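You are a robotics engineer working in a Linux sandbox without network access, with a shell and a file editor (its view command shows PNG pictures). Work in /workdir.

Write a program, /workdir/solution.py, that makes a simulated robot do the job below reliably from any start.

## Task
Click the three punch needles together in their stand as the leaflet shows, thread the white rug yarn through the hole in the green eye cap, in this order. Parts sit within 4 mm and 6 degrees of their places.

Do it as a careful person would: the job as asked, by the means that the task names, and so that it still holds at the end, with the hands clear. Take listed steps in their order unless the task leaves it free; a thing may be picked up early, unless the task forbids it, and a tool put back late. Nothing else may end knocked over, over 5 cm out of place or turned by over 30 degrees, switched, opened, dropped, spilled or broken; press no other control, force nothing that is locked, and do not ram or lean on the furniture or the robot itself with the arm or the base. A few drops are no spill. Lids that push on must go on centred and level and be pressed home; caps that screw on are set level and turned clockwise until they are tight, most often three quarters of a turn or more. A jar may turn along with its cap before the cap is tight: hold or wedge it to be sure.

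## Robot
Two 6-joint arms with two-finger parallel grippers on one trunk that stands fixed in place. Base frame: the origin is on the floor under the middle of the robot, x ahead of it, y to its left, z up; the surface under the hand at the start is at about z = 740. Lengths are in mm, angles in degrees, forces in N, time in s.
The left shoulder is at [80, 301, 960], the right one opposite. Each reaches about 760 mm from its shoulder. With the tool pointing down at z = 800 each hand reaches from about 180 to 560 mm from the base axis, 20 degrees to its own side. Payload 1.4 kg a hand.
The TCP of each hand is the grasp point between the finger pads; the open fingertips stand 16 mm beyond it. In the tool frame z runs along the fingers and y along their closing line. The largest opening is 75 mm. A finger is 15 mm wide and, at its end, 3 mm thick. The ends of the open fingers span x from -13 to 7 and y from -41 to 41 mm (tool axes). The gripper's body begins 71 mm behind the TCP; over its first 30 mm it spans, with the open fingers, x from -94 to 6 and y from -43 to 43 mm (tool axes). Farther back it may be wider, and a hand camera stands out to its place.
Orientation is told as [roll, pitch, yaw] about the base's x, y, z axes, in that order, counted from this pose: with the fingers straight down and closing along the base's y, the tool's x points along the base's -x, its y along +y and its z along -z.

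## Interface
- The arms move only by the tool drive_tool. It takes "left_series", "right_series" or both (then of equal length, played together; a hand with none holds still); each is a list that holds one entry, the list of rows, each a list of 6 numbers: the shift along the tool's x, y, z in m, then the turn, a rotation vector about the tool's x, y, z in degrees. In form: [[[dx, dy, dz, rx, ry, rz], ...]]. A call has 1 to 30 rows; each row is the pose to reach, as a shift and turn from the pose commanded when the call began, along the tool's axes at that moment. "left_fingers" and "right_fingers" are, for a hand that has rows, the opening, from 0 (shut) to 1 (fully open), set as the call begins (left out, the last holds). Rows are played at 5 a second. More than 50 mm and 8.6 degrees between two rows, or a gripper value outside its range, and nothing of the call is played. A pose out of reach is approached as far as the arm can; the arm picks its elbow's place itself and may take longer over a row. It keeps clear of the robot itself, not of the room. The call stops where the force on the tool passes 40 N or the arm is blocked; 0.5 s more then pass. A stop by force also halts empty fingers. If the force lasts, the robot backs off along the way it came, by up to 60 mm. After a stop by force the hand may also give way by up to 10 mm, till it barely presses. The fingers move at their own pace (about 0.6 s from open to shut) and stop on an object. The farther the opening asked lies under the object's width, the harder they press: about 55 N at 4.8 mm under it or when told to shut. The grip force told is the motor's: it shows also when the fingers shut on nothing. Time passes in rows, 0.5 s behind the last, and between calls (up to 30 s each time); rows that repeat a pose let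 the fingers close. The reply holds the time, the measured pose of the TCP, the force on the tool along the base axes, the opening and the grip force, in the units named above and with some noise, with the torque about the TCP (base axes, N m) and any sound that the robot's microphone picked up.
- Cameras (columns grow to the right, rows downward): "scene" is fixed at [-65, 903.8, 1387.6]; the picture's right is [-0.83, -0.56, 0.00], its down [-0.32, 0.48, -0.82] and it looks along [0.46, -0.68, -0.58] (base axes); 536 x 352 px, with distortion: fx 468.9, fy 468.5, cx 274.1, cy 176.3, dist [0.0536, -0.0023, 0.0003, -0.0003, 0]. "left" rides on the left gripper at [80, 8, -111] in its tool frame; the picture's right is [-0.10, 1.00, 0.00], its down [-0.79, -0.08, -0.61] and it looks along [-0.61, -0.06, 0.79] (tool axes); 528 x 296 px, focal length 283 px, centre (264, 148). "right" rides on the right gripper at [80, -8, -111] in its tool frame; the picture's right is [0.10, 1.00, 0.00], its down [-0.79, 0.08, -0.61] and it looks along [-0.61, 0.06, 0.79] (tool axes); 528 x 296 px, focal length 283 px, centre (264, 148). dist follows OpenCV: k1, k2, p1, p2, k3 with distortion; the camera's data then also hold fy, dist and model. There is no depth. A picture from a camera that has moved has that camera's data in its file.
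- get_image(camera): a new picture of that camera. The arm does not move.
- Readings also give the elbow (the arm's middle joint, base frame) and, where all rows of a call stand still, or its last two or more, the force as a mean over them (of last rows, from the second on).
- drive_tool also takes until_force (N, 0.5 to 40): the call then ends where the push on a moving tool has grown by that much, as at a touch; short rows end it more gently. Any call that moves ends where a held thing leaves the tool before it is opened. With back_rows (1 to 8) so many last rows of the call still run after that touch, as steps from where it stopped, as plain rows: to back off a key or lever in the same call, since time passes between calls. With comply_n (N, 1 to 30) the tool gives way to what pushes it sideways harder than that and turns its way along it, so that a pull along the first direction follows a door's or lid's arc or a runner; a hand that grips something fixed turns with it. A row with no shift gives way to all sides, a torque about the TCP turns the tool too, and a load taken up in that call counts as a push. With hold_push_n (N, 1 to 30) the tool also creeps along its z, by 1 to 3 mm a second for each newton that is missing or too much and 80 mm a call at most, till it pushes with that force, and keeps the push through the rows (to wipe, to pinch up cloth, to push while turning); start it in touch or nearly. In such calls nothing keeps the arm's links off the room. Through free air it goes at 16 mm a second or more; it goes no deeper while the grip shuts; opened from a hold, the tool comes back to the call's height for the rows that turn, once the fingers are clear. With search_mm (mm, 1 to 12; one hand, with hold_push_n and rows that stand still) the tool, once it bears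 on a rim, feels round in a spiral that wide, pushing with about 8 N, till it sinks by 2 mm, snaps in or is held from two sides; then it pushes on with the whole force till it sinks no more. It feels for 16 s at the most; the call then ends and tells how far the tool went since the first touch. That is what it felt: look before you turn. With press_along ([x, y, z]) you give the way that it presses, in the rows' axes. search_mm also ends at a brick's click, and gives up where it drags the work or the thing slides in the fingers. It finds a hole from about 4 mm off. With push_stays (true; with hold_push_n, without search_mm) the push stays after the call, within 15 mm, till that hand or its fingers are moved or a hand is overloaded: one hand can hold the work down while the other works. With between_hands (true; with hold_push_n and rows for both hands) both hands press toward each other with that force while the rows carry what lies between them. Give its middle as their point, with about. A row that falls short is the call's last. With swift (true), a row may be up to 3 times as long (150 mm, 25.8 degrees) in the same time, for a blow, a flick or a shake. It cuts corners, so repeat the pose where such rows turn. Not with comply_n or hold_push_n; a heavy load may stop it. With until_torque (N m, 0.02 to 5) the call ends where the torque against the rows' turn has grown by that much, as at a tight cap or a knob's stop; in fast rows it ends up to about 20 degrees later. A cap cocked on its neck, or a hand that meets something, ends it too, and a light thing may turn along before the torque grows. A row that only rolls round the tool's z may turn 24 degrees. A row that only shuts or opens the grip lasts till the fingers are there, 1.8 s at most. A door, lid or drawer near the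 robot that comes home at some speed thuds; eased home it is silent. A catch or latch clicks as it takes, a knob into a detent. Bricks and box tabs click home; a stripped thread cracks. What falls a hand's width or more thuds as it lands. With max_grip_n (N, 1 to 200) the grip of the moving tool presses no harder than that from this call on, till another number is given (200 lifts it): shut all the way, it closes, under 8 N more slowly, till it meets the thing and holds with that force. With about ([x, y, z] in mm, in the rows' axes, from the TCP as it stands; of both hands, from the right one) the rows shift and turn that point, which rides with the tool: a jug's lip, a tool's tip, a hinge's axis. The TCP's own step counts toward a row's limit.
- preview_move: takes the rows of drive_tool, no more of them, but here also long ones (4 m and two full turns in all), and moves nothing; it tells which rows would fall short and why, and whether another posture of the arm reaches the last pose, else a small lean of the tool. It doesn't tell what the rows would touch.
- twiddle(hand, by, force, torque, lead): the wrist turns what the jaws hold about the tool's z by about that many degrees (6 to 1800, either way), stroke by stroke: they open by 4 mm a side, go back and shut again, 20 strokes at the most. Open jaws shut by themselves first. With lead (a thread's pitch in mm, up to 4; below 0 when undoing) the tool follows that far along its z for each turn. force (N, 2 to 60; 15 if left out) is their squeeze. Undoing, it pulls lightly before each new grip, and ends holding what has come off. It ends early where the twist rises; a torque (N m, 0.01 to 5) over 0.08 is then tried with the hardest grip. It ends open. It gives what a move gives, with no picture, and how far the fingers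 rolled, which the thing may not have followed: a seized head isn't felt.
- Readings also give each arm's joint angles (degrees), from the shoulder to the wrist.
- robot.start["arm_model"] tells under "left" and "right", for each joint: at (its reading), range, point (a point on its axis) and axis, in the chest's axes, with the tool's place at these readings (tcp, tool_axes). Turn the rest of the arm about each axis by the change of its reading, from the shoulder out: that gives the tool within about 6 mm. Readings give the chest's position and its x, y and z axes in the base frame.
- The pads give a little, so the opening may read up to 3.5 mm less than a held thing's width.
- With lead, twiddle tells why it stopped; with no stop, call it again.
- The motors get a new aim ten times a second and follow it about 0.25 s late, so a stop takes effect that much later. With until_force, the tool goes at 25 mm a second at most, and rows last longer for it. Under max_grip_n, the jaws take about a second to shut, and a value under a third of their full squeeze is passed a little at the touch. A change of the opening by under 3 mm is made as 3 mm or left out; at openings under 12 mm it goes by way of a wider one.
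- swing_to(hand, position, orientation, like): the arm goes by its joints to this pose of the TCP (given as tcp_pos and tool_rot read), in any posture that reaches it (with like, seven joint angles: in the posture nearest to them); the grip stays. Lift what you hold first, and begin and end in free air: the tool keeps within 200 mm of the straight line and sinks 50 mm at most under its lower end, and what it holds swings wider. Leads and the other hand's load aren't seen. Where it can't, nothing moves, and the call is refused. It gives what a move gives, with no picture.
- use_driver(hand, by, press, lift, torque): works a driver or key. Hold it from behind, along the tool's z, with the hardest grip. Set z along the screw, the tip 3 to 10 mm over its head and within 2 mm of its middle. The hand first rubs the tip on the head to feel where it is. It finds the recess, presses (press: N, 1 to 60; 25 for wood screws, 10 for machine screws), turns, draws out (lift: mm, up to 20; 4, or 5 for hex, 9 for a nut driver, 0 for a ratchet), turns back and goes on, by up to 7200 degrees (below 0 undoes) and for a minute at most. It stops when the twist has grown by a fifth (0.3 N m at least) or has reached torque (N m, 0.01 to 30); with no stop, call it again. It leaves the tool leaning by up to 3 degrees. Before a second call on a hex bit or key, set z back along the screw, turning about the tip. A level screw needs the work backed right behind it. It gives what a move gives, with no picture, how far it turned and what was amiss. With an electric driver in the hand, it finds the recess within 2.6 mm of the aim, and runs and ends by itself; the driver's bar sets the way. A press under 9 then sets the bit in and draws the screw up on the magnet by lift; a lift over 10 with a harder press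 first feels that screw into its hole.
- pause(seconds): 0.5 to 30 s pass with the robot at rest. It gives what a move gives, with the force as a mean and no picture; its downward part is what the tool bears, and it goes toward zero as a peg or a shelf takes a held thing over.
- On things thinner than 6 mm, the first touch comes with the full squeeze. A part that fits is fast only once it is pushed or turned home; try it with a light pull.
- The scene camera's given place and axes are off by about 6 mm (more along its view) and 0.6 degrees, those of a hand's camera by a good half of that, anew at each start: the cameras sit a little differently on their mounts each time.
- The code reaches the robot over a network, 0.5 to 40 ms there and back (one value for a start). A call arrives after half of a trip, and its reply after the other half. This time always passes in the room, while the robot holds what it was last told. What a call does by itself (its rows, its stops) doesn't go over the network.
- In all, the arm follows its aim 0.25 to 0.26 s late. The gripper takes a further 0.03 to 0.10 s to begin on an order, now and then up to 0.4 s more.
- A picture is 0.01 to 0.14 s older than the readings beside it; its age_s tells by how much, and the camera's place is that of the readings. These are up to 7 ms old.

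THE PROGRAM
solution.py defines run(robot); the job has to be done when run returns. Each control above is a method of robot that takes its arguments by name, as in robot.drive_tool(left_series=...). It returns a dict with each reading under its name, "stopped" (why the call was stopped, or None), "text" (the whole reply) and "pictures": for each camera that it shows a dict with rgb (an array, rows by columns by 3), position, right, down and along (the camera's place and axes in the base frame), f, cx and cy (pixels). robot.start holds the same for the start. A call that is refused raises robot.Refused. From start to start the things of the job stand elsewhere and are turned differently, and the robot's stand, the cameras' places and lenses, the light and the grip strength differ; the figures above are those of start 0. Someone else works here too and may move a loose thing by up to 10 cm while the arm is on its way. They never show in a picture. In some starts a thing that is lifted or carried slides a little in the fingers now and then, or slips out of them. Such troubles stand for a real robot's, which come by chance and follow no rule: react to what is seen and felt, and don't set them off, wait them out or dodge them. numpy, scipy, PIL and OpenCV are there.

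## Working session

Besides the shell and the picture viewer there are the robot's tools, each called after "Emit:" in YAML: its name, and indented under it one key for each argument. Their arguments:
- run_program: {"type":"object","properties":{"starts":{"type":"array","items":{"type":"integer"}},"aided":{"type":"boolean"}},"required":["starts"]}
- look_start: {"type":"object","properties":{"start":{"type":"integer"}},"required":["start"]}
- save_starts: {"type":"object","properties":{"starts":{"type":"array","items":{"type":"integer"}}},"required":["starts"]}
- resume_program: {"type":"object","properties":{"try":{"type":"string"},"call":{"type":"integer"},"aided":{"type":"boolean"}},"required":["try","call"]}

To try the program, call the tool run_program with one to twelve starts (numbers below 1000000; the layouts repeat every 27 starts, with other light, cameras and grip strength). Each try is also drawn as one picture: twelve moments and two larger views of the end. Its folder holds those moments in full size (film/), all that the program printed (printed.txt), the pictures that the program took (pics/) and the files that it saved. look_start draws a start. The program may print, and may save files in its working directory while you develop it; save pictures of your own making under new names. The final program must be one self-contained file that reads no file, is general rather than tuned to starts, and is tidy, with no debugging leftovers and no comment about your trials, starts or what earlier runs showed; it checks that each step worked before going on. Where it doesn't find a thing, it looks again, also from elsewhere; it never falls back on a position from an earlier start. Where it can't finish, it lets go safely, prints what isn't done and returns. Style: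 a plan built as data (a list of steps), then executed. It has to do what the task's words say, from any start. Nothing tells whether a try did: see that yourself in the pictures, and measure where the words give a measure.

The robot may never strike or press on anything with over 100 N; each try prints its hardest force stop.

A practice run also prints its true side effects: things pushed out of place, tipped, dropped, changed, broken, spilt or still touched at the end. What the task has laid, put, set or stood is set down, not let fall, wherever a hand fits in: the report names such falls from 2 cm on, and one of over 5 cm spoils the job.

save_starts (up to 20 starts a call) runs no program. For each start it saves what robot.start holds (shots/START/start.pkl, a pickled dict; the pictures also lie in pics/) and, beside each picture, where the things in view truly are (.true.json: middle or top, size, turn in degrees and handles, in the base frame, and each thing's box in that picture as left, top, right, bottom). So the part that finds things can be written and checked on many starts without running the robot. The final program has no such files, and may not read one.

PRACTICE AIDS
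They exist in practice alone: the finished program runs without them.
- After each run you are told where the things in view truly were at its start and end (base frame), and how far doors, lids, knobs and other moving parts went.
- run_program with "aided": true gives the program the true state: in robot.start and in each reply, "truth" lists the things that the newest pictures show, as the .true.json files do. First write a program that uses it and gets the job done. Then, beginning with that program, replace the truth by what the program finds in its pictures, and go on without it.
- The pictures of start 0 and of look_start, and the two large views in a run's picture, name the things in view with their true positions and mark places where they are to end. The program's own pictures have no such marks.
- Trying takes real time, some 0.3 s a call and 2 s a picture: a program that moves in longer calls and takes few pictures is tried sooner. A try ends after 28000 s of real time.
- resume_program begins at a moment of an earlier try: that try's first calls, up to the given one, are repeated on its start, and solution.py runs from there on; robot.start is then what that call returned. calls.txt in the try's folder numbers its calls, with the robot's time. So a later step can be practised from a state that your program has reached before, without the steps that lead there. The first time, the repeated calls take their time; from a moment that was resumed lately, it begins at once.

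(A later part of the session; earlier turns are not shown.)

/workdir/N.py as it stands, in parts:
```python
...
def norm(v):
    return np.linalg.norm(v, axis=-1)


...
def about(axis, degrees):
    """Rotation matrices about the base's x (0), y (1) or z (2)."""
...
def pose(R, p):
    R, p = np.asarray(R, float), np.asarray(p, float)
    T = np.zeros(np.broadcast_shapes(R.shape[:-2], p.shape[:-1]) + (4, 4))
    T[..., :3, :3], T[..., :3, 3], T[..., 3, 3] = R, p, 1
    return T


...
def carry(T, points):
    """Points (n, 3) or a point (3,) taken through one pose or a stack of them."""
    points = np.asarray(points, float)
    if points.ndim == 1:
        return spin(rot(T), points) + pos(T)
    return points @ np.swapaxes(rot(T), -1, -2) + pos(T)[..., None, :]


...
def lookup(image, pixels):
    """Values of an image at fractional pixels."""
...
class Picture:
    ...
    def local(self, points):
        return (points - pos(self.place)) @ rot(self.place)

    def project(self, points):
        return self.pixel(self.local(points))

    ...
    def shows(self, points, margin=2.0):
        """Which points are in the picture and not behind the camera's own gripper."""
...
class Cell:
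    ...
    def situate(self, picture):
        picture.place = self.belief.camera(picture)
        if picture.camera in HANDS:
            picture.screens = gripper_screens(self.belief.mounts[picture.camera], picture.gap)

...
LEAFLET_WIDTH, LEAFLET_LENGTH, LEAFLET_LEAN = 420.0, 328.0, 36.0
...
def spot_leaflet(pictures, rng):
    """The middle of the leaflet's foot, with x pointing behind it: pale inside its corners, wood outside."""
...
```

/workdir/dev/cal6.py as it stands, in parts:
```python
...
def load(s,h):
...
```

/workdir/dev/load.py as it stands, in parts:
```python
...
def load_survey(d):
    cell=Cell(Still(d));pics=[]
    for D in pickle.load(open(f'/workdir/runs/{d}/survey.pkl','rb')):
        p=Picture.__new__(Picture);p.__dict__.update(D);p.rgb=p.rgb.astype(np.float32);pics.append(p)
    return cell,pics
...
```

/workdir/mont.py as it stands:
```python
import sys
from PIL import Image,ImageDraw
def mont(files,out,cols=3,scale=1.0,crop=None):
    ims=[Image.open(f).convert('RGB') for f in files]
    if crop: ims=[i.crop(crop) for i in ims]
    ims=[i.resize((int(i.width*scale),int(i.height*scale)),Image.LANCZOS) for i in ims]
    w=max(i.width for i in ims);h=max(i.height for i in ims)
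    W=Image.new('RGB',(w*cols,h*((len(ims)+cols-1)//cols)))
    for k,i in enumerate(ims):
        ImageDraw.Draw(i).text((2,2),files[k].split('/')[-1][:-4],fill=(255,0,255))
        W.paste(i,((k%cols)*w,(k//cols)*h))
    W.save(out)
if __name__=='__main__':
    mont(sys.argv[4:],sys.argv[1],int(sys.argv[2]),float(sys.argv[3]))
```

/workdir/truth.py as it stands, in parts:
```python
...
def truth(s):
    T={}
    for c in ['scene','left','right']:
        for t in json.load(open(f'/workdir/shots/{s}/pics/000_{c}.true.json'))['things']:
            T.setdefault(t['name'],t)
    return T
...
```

```bash
cd /workdir && for r in 015 016 017 018; do echo "== $r"; grep -c . runs/${r}_start0/log.txt; head -c 2600 runs/${r}_start0/log.txt; done
```

```text
== 015
34
anchor 2.3 step [0. 0. 0. 0. 0. 0.] moved [ 0.1   0.06 -0.03  0.07  0.    0.  ] cmd-meas [ 0.3   0.65 -0.57 -0.59 -0.27  0.2 ] []
    1 [0.2  0.61 0.46 0.45 0.44 0.3 ]
    -1 [-0.11 -1.18 -0.13 -0.96 -0.34 -0.09]
    1 [ 0.5   0.93 -0.03  0.72  0.35  0.51]
    -1 [-0.33 -0.59 -1.13 -0.33 -0.7  -0.31]
  bias [ 0.07 -0.06 -0.21 -0.03 -0.06  0.1 ] band [0.28 0.83 0.42 0.62 0.46 0.3 ]
      creep [ 0.03  0.05 -0.07  0.02  0.01  0.03] [-0.16 -0.44 -0.86 -0.15 -0.5  -0.14]
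      creep [ 0.08 -0.01  0.02 -0.11 -0.01 -0.02] [-0.04 -0.24 -0.68  0.16 -0.29  0.08]
      creep [ 0.07  0.1  -0.08  0.08 -0.11 -0.03] [ 0.09 -0.14 -0.41  0.28  0.01  0.31]
      creep [ 0.12 -0.03  0.02  0.01  0.11  0.02] [ 0.17  0.09 -0.23  0.48  0.11  0.49]
      creep [ 0.17  0.04  0.2   0.16 -0.04  0.55] [ 0.2   0.26 -0.22  0.52  0.34  0.14]
      creep [ 0.12 -0.04  0.03  0.    0.21  0.02] [ 0.28  0.5  -0.06  0.71  0.34  0.32]
      creep [ 0.17  0.15  0.02  0.53  0.01 -0.03] [0.3  0.55 0.12 0.39 0.52 0.55]
      creep [0.21 0.18 0.06 0.45 0.14 0.49] [0.29 0.57 0.26 0.14 0.58 0.26]
      creep [ 0.24 -0.01  0.12 -0.02  0.31  0.04] [0.25 0.79 0.34 0.36 0.47 0.41]
      creep [0.17 0.33 0.38 0.29 0.   0.36] [0.27 0.65 0.16 0.27 0.67 0.25]
      creep [ 0.21 -0.    0.22 -0.02  0.3   0.01] [0.26 0.86 0.14 0.49 0.56 0.44]
      creep [0.24 0.21 0.27 0.22 0.4  0.43] [0.23 0.85 0.07 0.48 0.37 0.22]
      creep [-0.01  0.14  0.08  0.08 -0.1  -0.01] [0.43 0.91 0.19 0.6  0.67 0.43]
      creep [0.43 0.35 0.11 0.24 0.45 0.23] [0.2  0.76 0.28 0.56 0.42 0.4 ]
Traceback (most recent call last):
  File "solution.py", line 1685, in run
    anchor(q0);mid=[]
    ~~~~~~^^^^
  File "solution.py", line 1679, in anchor
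    r=robot.swing_to(hand='left',position=pos(T).tolist(),orientation=rpy.tolist(),like=np.insert(q,2,0).tolist());b=arm.motor;t=r['time'];arm.read(r)
  File "solution.py", line 1639, in call
    r=getattr(self._r,name)(**kw);self.n+=1;self.last=r
Refused: it found no way there; nothing moved

== 016
36
-52 130 [ 37.92  41.99  97.4   32.18 141.47 -98.12]
6 miss [-0.33  0.92 -1.39 -0.2   0.66  0.15] seen-believed [ 0.47 -0.06  0.31] [ 1. -1. -1.  1.  1.  1.]
6 miss [ 0.27 -0.25  0.6  -0.07 -0.08 -0.28] seen-believed [0.6  0.57 0.15] [ 1.  1. -1.  1.  1.  1.]
5 miss [-0.44  0.14  0.12 -0.06  0.32 -0.1 ] seen-believed [ 0.31  0.4  -0.36] [ 1. -1. -1.  1. -1.  1.]
2 miss [-0.24  0.45  0.43 -0.01  0.02  0.41] seen-believed [ 0.06 -0.23  0.43] [ 1. -1. -1.  1. -1.  1.]
2 miss [ 0.07  0.04 -0.07  0.43 -0.68  0.14] seen-believed [-0.16  0.21 -0.8 ] [ 1. -1. -1. -1. -1. -1.]
6 miss [-1.07  1.15  0.38 -0.2   0.75  0.33] seen-believed [0.54 0.36 0.59] [ 1.  1. -1.  1. -1.  1.]
6 miss [-0.28 -0.12  0.2   0.33 -0.25 -0.06] seen-believed [ 0.18 -0.2   0.24] [ 1. -1.  1.  1.  1.  1.]
6 miss [ 0.25  0.35 -0.28 -0.72  0.71 -0.3 ] seen-believed [ 0.11  0.63 -0.74] [ 1. -1. -1.  1.  1.  1.]
6 miss [ 0.41  0.04  1.17 -0.66  0.38 -0.01] seen-believed [ 0.6  -0.15  0.02] [ 1. -1. -1. -1.  1.  1.]
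4 miss [ 0.12 -0.39  0.64 -0.04 -0.49  0.1 ] seen-believed [ 0.52  0.32 -0.39] [-1. -1. -1.  1. -1.  1.]
2 miss [-0.06  0.18  0.2  -0.23  0.11  0.98] seen-believed [ 0.6  -0.04  1.41] [-1.  1. -1.  1.  1. -1.]
6 miss [ 0.7  -0.82  2.68  0.19 -0.65  0.34] seen-believed [ 0.73 -0.02  0.17] [-1. -1. -1. -1.  1. -1.]
6 miss [-0.81  0.98 -2.08 -0.37  1.14  0.31] seen-believed [0.47 0.23 0.44] [ 1. -1. -1.  1.  1. -1.]
6 miss [-1.64  0.6  -1.24  1.09 -0.42  0.91] seen-believed [0.65 0.56 0.3 ] [-1.  1. -1.  1. -1. -1.]
4 miss [-0.1   0.26 -0.36  0.07 -0.12  0.49] seen-believed [ 0.34 -0.04  0.49] [ 1.  1. -1. -1.  1. -1.]
6 miss [-0.56  0.98  0.54 -0.61  0.92  0.06] seen-believed [0.49 0.06 0.38] [ 1.  1. -1. -1. -1.  1.]
-60 200 [ 28.92    nan    nan    nan 118.14 -19.38]
10 200 [ 17.77  43.98  68.28  57.69  82.72 -45.17]
3 miss [-0.38 -0.04  0.03  0.4  -0.04  0.38] seen-believed [-0.11  0.42 -0.26] [-1. -1. -1.  1. -1. -1.]
4 miss [ 0.21 -0.43 -0.2   0.56 -0.26 -0.7 ] seen-believed [ 0.29 -0.06 -0.16] [-1. -1. -1. -1.  1.  1.]
6 miss [-1.5   0.13 -0.89  1.65  0.39  0.15] seen-believed [ 0.67  0.75 -0.02] [-1.  1. -1. -1. -1.  1.]
5 miss [-0.2   0.23  0.79  0.1  -0.09  0.11] seen-believed [-0.15 -0.36 -0.06] [ 1. -1. -1. -1.  1. -1.]
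6 miss [ 1.    0.24 -0.31 -0.84  0.31 -0.18] seen-believed [-0.07  0.32  0.09] [ 1.  1. -1.  1.  1.  1.]
6 miss [ 2.05 -0.49  1.37 -1.1  -0.14 -0.03] seen-believed [-0.07 -0.15  0.18] [ 1. -1. -1. -1.  1.  1.]
2 miss [-0.39  0.26  0.31  0.28  0.48  0.7 ] seen-believed [-0.07 -0.1   0.11] [-1. -1. -1. -1. -1. -1.]
2 miss [-0.05  0.43  0.51  0.43  0.43  0.2 ] == 017
12
-52 r1 lateral rms [0.85 0.58 0.59 1.09] z [0.89 0.97 0.87 0.71] rot [0.63 0.75 0.67 0.71]
-52 r5 lateral rms [0.75 0.79 0.88 1.2 ] z [1.4  1.48 1.28 1.18] rot [0.82 0.79 0.79 0.72]
-52 r5d lateral rms [1.23 1.49 1.85 1.62] z [1.5  0.95 1.76 1.89] rot [0.47 0.55 0.49 0.63]
-52 r5dg lateral rms [1.7  1.21 1.57 1.24] z [1.73 1.65 1.3  0.87] rot [0.52 0.57 0.59 0.56]
-52 r10g lateral rms [1.32 1.34 0.78 0.86] z [1.59 0.87 0.72 0.67] rot [0.6  0.69 0.7  0.67]
-52 dith lateral rms [1.97 1.3  0.96 0.82] z [2.82 1.43 0.97 0.76] rot [0.46 0.33 0.16 0.21]
10 r1 lateral rms [1.25 2.02 0.96 0.96] z [1.39 1.41 1.31 1.28] rot [1.12 1.23 1.2  1.21]
10 r5 lateral rms [1.04 1.67 1.11 1.07] z [1.36 1.68 1.16 1.11] rot [0.99 0.98 1.06 0.99]
10 r5d lateral rms [1.95 2.02 1.38 2.01] z [2.   1.72 1.76 1.81] rot [0.86 0.63 0.45 0.45]
10 r5dg lateral rms [1.65 1.61 1.47 0.78] z [2.09 1.47 1.61 0.89] rot [0.78 0.72 0.72 0.65]
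10 r10g lateral rms [1.33 1.1  1.18 0.93] z [1.13 1.29 1.79 1.33] rot [0.88 0.92 1.13 1.12]
10 dith lateral rms [1.95 1.45 1.29 1.62] z [3.24 2.08 1.66 2.22] rot [0.35 0.34 0.31 0.41]
== 018
76
===== blue point
inspect 4 True missed [] moved [-0.01  0.08 -0.41  0.23 -0.02 -0.  ] bel [370.69 198.22 748.56] 90 ([371.0, 197.0, 748.0], 90, 162.0)
[Grasp(hand='left', pitch=-50, roll=np.float64(90.0), score=np.float64(0.3918716367609366))]
hover 6 True missed ['red cap'] moved [-0.33 -0.24  1.23 -0.19  0.14  0.  ] bel [370.82 198.2  748.12] 90 ([371.0, 197.0, 748.0], 90, 162.0)
low 5 True missed ['stand', 'blue cap'] moved [ 0.27 -0.06  0.46 -0.02  0.07  0.  ] bel [370.76 198.08 748.07] 90 ([371.0, 197.0, 748.0], 90, 162.0)
at 5 True missed ['stand', 'blue cap'] moved [ 0.03 -0.01  0.13  0.09 -0.03 -0.  ] bel [370.76 198.09 748.09] 90 ([371.0, 197.0, 748.0], 90, 162.0)
off [-0.61  0.51 -0.46  0.25 -0.09 -0.05] force [-1.4 -0.4  0.6]
gap 14.4
rel-hold [-0.64 -0.44  0.19  0.13  0.09 -0.23]
lifted 6 True missed ['red cap'] moved [-0.02 -1.21  0.22  0.03 -1.25  0.16] bel [371.09 198.53 797.42] 91 ([371.0, 198.0, 797.0], 90, 162.0)
in hand [-0.91 -0.15  0.44  0.17 -1.27 -0.  ]
seat 0.290962849412927 120.0 [  37.73   36.88  110.56   12.63  138.84 -113.28]
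over 3 False missed ['blue point'] moved [-0.28 -1.77  0.33 -0.1  -0.08  0.01] bel [504.69 173.05 836.38] 1 ([505.0, 173.0, 836.0], 0, 131.0)
near 3 False missed ['blue point'] moved [ 0.29 -1.7  -0.21 -0.12 -0.04  0.12] bel [501.91 172.85 816.27] 1 ([502.0, 173.0, 816.0], 1, 131.0)
near2 3 False missed ['blue point'] moved [ 0.27 -1.47 -0.19 -0.15 -0.07  0.01] bel [504.75 171.66 816.91] 1 ([505.0, 171.0, 817.0], 1, 131.0)
hover is [ 1.75 -2.17 35.67 -0.13 -1.08 -0.18] f [-1.9  0.8  0.2] lead [ 0.14  0.63  0.15  0.19 -0.24 -0.3 ] []
checkpoint point call 68
down is [ 1.36 -1.6   6.76  0.07 -0.43  0.07] f [-3.1  0.9  1.5] lead [-0.42  0.77 -0.06 -0.66 -0.76  0.16] []
open is [ 1.66 -1.79  5.77 -0.35 -0.39  0.1 ] f [-1.91  0.96  1.4 ] lead [-0.31  0.82 -0.18 -0.37 -0.39  0.13] []
done 2 False missed ['blue point'] moved [-0.01  0.02  0.    0.   -0.   -0.  ] bel [506.07 170.93 782.5 ] 0 ([506.0, 170.0, 782.0], 0, 131.0)
inspect 4 False missed ['blue point'] moved [-0.02  0.01  0.   -0.   -0.   -0.  ] bel [506.07 170.93 782.5 ] 0 ([506.0, 170.0, 782.0], 0, 131.0)
seated at [0. 8. 7.]
===== blue handle
inspect 2 True missed [] moved [-0.02 -0.    0.01  0.   -0.05  0.  ] bel [296.91 189.85 753.33] 93 ([297.0, 190.0, 753.0], 93, -122.0)
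[Grasp(hand='left', pitch=70, roll=np.float64(270.0), score=np.float64(1.199526536455334))]
hover 2 True missed [] moved [ 0.07  0.05 -0.2   0.01 -0.1   0.  ] bel [296.99 189.97 753.38] 93 ([297.0, 190.0, 753.0], 93, -122.0)
low 3 True missed [] moved [-0.03 -0.01 -0.04  0.09 -0.
```

```bash
cd /workdir/dev && export OMP_NUM_THREADS=1 OPENBLAS_NUM_THREADS=1 && cat t_yarn.py t_plan.py t_find.py t_furn.py survey.py && cat > t_y2.py <<'E'
from load import *
for s in range(27):
    T=TR.truth(s);st=T['needle stand'];P=pose(about(2,st['yaw']),st['centre']);eye=carry(P,[75,8,0]);eye[2]=904
    y=T.get('white rug yarn')
    if y: c=np.array(y['corners']);print(s,c.astype(int).tolist(),'att-eye',round(norm(c[0]-eye)),T.get('rug wool skein',{}).get('centre'))
    else: print(s,'-')
E
python3 t_y2.py
```

```text
from load import *
import plot
ims=[]
for s in (0,1,3,7,12,16,20,23):
    d=f'011_start{s}';cell,pics=load_survey(d);B,pl=pickle.load(open(f'/workdir/runs/{d}/belief.pkl','rb'));cell.belief=B
    for p,c in zip(pics,pl): cell.situate(p);p.place=c
    t=time.time();line,plan,ends=spot_yarn(pics,[STAND.shape(cell.place('stand'))])
    print(s,round(time.time()-t,1),[(round(float(a)),w[0,:2].round().tolist(),4*len(w)) for a,w in sorted(ends,key=lambda e:-e[0])[:4]])
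    im=cv2.resize(np.dstack([plan*255]*3).astype(np.uint8),None,fx=1.6,fy=1.6)
    px=lambda w:np.round((w[...,:2]-PLAN_CORNER)/PLAN_STEP*1.6).astype(np.int32)
    for a,w in ends: cv2.polylines(im,[px(w)],False,(255,128,0))
    cv2.polylines(im,[px(line)],False,(0,0,255));cv2.circle(im,tuple(map(int,px(line[0]))),5,(0,255,0))
    ims.append(im[20:440,60:460][::-1])
plot.grid(ims,4,'/workdir/v/m.png')
from load import *
def loaded(d):
    cell,pics=load_survey(d)
    B,pl=pickle.load(open(f'/workdir/runs/{d}/belief.pkl','rb'));cell.belief=B
    for a in cell.arms.values(): a.belief=B
    for p,c in zip(pics,pl): cell.situate(p);p.place=c
    cell.furniture=spot_furniture(cell,pics);return cell,pics
if __name__=='__main__':
  for d in sys.argv[1:]:
    d=d.split('/')[-1];cell,pics=loaded(d);print(d,pos(cell.place('stand')),bearing(cell.place('stand')[:3,0]))
    for k in KINDS:
      for c in ('blue','red','green'):
        n=f'{c} {k}'
        if n not in cell.known(): print(n,'missing')
        else:
          t=time.time();G=plan_grasps(cell,n);P=cell.place(n)
          print(n,pos(P).round(),round(bearing(P[:3,2])),f'{time.time()-t:.1f}s',[(g.hand[0],g.pitch,int(g.roll),round(float(g.score),2)) for g in G[:5]])
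        cell.belief.put(n,seat_on_support(n),[.3]*6,support_of(n))
from load import *
import plot
def one(d):
    s=int(d.split('start')[1])%27;cell,pics=load_survey(d);t=time.time();views=calibrate(cell,pics);T=TR.truth(s);out=[f'{d} {time.time()-t:.0f}s']
    for p,f in views: p.found=f
    for n in THINGS:
        if n not in cell.known(): out.append(n+' MISSING');continue
        P=cell.place(n);e=centre_of(n,P)-T[tname(n)]['centre']
        out.append(f"{n[0]+n[-3:]}{np.round(e,1).tolist()} t{angle_between(P[:3,2],UP)-T[tname(n)]['tilt']:.0f} v{sum(n in f for _,f in views)}")
    plot.grid([draw(cell,p,scale=1) for p in pics],3,f'/workdir/v/f{s}.png')
    pickle.dump((cell.belief,[p.place for p in pics]),open(f'/workdir/runs/{d}/belief.pkl','wb'))
    return ' | '.join(out)
if __name__=='__main__':
    from multiprocessing import Pool
    for o in Pool(2).imap(one,[a.split('/')[-1] for a in sys.argv[1:]]): print(o)
from load import *
import plot
def one(d):
    s=int(d.split('start')[1])%27;cell,pics=load_survey(d);T=TR.truth(s)
    B,pl=pickle.load(open(f'/workdir/runs/{d}/belief.pkl','rb'));cell.belief=B
    for p,c in zip(pics,pl): cell.situate(p);p.place=c
    t=time.time();F=spot_furniture(cell,pics);out=[f'{d} {time.time()-t:.0f}s',str(np.round(cell.fits,2))]
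    off=centre_of('stand',cell.place('stand'))-T['needle stand']['centre']
    for n,tn in (('leaflet','needle leaflet'),('skein','rug wool skein'),('point block','point block'),('handle rest','handle rest')):
        if n not in F: out.append(n+' MISSING');continue
        b=F[n][0];c=pos(b.place)-off
        if n=='leaflet': c=carry(b.place,[-15,0,0])-off
        out.append(f"{n} {np.round(c-T[tn]['centre'])[:2]} y{wrap(bearing(b.place[:3,0])-T[tn]['yaw'],90):.0f} {np.round(b.size[:2]) if n=='skein' else ''}" if tn in T else f'{n} at {c.round()}')
    ims=[np.dstack([pale_plan(pics,TABLE)*127+128]*3),np.dstack([pale_plan(pics,TABLE+35)*127+128]*3),edge_plan(pics,780,[])*[127,127,255]+[128,128,0],edge_plan(pics,750,[])*[127,127,255]+[128,128,0]]
    im=np.hstack(ims).clip(0,255).astype(np.uint8)
    for k,n in ((0,'leaflet'),(1,'skein'),(2,'point block'),(3,'handle rest')):
        if n in F:
            b=F[n][-1 if k==0 else 0];P=carry(b.place,np.array([[-1,-1,0],[1,-1,0],[1,1,0],[-1,1,0]])*(b.size+8)/2)[:,:2]
            cv2.polylines(im,[np.round((P-PLAN_CORNER)/PLAN_STEP+[k*PLAN.shape[1],0]).astype(np.int32)],True,(0,0,255))
    cv2.imwrite(f'/workdir/v/g{s}.png',im)
    return ' | '.join(out)
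if __name__=='__main__':
    from multiprocessing import Pool
    for o in Pool(2).imap(one,[a.split('/')[-1] for a in sys.argv[1:]]): print(o)
def run(robot):
    robot=Recorder(robot);cell=Cell(robot)
    pics=take_survey(cell)
    for p in pics: p.rgb=p.rgb.astype(np.uint8)
    pickle.dump([p.__dict__ for p in pics],open('survey.pkl','wb'))
0 [[603, -63, 756], [523, 10, 741], [424, -241, 741], [534, -262, 741]] att-eye 358 [610.0, -134.0, 775.0]
1 [[733, 10, 764], [614, 74, 741], [594, -194, 741], [705, -182, 741]] att-eye 325 None
2 [[715, -125, 764], [614, -36, 741], [535, -292, 741], [646, -306, 741]] att-eye 310 None
3 [[758, -119, 807], [748, -22, 777], [474, -235, 741], [563, -267, 741]] att-eye 439 None
4 [[702, -97, 764], [607, -1, 741], [510, -251, 741], [620, -273, 741]] att-eye 451 [702.0, -175.0, 775.0]
5 [[530, -110, 741], [528, -94, 741], [260, -146, 755], [261, -166, 774]] att-eye 320 [335.0, -161.0, 773.0]
6 [[596, -128, 764], [510, -24, 741], [392, -265, 741], [499, -296, 741]] att-eye 271 [590.0, -206.0, 775.0]
7 [[689, -182, 764], [602, -79, 741], [487, -322, 741], [595, -351, 741]] att-eye 303 None
8 [[715, -95, 764], [646, 20, 741], [492, -199, 741], [593, -246, 741]] att-eye 520 None
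9 [[570, -18, 741], [527, 2, 741], [424, -241, 741], [534, -262, 741]] att-eye 234 [617.0, -184.0, 775.0]
10 [[696, -354, 767], [670, -275, 741], [505, -261, 757], [547, -371, 741]] att-eye 572 [620.0, -369.0, 776.0]
11 [[610, -163, 764], [517, -66, 741], [416, -315, 741], [526, -338, 741]] att-eye 302 [610.0, -241.0, 775.0]
12 [[712, 73, 772], [578, 63, 741], [424, -191, 741], [528, -214, 741]] att-eye 291 None
13 [[656, -72, 764], [566, 28, 741], [458, -218, 741], [567, -244, 741]] att-eye 294 [654.0, -150.0, 775.0]
14 [[762, -105, 812], [752, -44, 766], [527, -166, 741], [584, -219, 741]] att-eye 309 None
15 [[759, -288, 741], [755, -94, 764], [628, -49, 741], [651, -317, 741]] att-eye 472 None
16 [[716, -306, 780], [692, -268, 772], [490, -287, 741], [488, -363, 741]] att-eye 399 None
17 [[677, -112, 766], [572, -41, 741], [474, -291, 741], [584, -312, 741]] att-eye 277 [659.0, -185.0, 775.0]
18 [[665, 23, 758], [649, 31, 742], [464, -145, 741], [470, -146, 741]] att-eye 254 [629.0, -71.0, 777.0]
19 [[693, -9, 772], [561, 46, 741], [424, -191, 741], [528, -214, 741]] att-eye 318 [648.0, -67.0, 775.0]
20 [[682, 21, 778], [620, 91, 741], [474, -141, 741], [580, -168, 741]] att-eye 402 [623.0, -24.0, 777.0]
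21 [[653, -314, 741], [615, -124, 764], [482, -103, 741], [552, -362, 741]] att-eye 381 None
22 [[643, -64, 764], [546, 29, 741], [456, -224, 741], [566, -242, 741]] att-eye 313 [646.0, -143.0, 775.0]
23 [[713, -155, 741], [579, -28, 760], [524, -191, 741], [625, -208, 741]] att-eye 482 [648.0, -60.0, 777.0]
24 [[640, -148, 767], [530, -50, 741], [424, -291, 741], [534, -312, 741]] att-eye 313 [613.0, -219.0, 775.0]
25 [[745, 78, 764], [666, 187, 741], [533, -46, 741], [638, -83, 741]] att-eye 306 None
26 [[750, 55, 764], [674, 167, 741], [533, -62, 741], [637, -103, 741]] att-eye 536 None
```

```bash
cd /workdir/dev && export OMP_NUM_THREADS=1 OPENBLAS_NUM_THREADS=1 && cat > t_leaf.py <<'E'
from t_plan import *
best=[]
for s in (0,1,3,7,12,16,20,23):
    cell,pics=load_survey(f'011_start{s}');B,pl=pickle.load(open(f'/workdir/runs/011_start{s}/belief.pkl','rb'));cell.belief=B
    for p,c in zip(pics,pl): cell.situate(p);p.place=c
    foot,_=spot_leaflet(pics,cell.rng);sheet=foot@pose(about(1,LEAFLET_LEAN),np.zeros(3))
    y,z=np.meshgrid(np.arange(215,-215,-.4),np.arange(330,-5,-.4));P=carry(sheet,np.stack([0*y,y,z],-1))
    for p in pics:
        m=p.shows(P[::20,::20]);d=norm(p.local(P[::20,::20]));best.append(((m[:25]/d[:25]**2).sum(),s,lookup(p.rgb,p.project(P))))
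        best=sorted(best,key=lambda b:-b[0])[:2]
cv2.imwrite('../v/m.png',np.hstack([b[2][...,::-1] for b in best]).clip(0,255).astype(np.uint8)[::1,::1]);print([b[:2] for b in best])
E
python3 t_leaf.py
```

```text
[(np.float64(0.0019185121183010166), 12), (np.float64(0.0018036989818734869), 0)]
```

View /workdir/v/m.png

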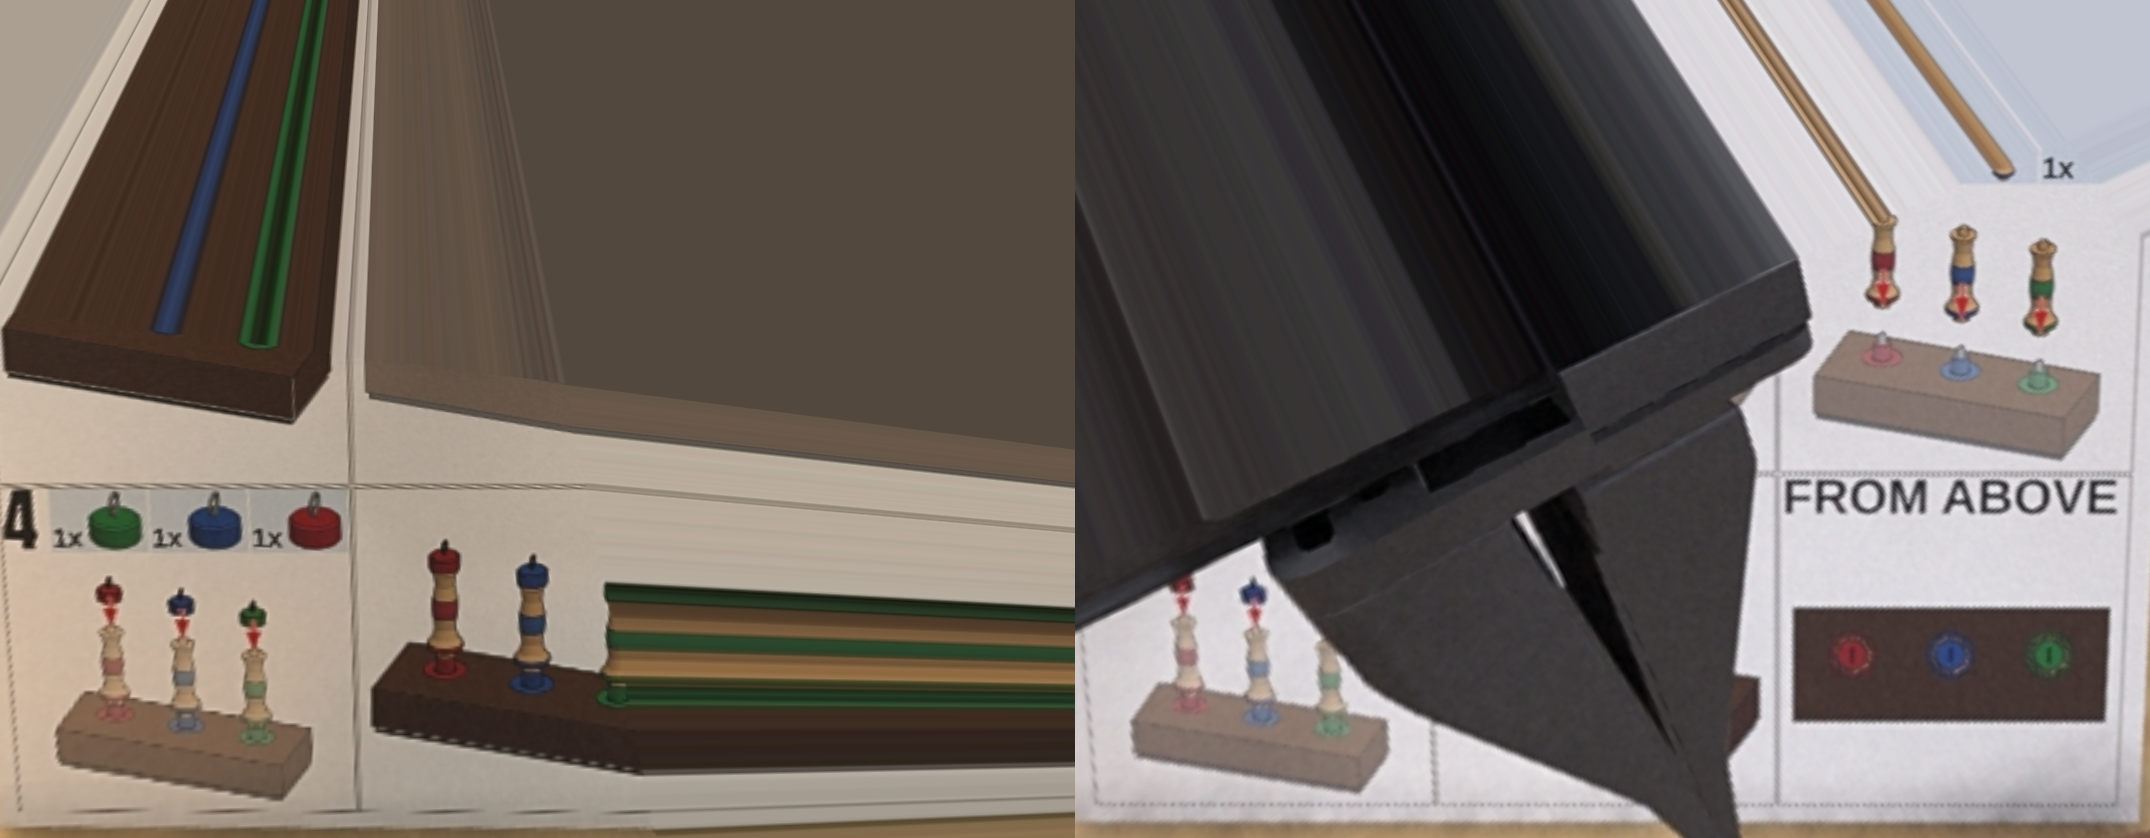

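```bash
cd /workdir && head -30 runs/022_start0/log.txt; python3 mont.py v/m.png 4 0.75 runs/022_start0/o00*.png; cat dev/t_green.py
```

```text
end [ 412.53 -234.01  741.5 ] 38
end [ 414.43 -235.73  741.5 ] 128
fingers r 16 -> 16.0 f [-0.4  0.1  0. ]
end [ 416.38 -236.7   741.5 ] 50
end [ 416.78 -237.45  741.5 ] 50
checkpoint low call 201
creep [-2.5  0.2 -2.1  0.2  0.6  0.1] f [1.4 0.9 0.6]
3 tip z 740.6552536836219 [-0.49 -0.54  1.88]
creep [-0.7 -0.2 -0.2 -0.2  0.1  0.2] f [-0.1 -0.7  1.2]
1 tip z 740.7901154664079 [-1.69 -0.71  1.32]
creep [ 0.4  0.2  1.7 -0.1 -0.2  0.2] f [-1.4 -0.5  3.2]
-1 tip z 740.6022918044398 [-1.71 -0.58  2.93]
creep [ 0.4  0.2  2.2 -0.1 -0.1  0.2] f [-0.8 -0.2  4.2]
-2 tip z 740.2431381088224 [-0.99 -0.12  4.49]
creep [ 0.4  0.2  3.1 -0.1 -0.1  0.2] f [-1.7  1.1  5.7]
-3 tip z 740.1476828160627 [-1.48  0.02  6.09]
fingers r 0 -> 0.0 f [-2.7 -0.4  5.5]
gap 0.0
eye [496.06 173.94 904.45]
Traceback (most recent call last):
  File "solution.py", line 1997, in run
    T=pose(about(2,-90)@TOOL_DOWN,[380,-60,915]);cell.go('right',arm.joints_for(T));raw(cell,'right','there')
                                                 ~~~~~~~^^^^^^^^^^^^^^^^^^^^^^^^^^^
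  File "solution.py", line 1152, in go
    self.arms[hand].swing(stations, pace)
    ~~~~~~~~~~~~~~~~~~~~~^^^^^^^^^^^^^^^^
  File "solution.py", line 970, in swing
    self.follow(np.vstack(rows))
    ~~~~~~~~~~~^^^^^^^^^^^^^^^^^
  File "solution.py", line 945, in follow
from load import *
for s in range(27):
    T=TR.truth(s);st=T['needle stand'];P=pose(about(2,st['yaw']),st['centre']);g=carry(P,[75,8,0])
    y=T.get('white rug yarn',{});k=T.get('rug wool skein',{})
    print(s,'green',g[:2].round(),'yaw',st['yaw'],'dL',round(norm(g[:2]-[60,300])),'dR',round(norm(g[:2]-[60,-300])),'skein',k.get('centre',[0,0])[:2],round(norm(g[:2]-k.get('centre',[0,0])[:2])),'yarn',y.get('centre'),y.get('size'))
print(y)
```

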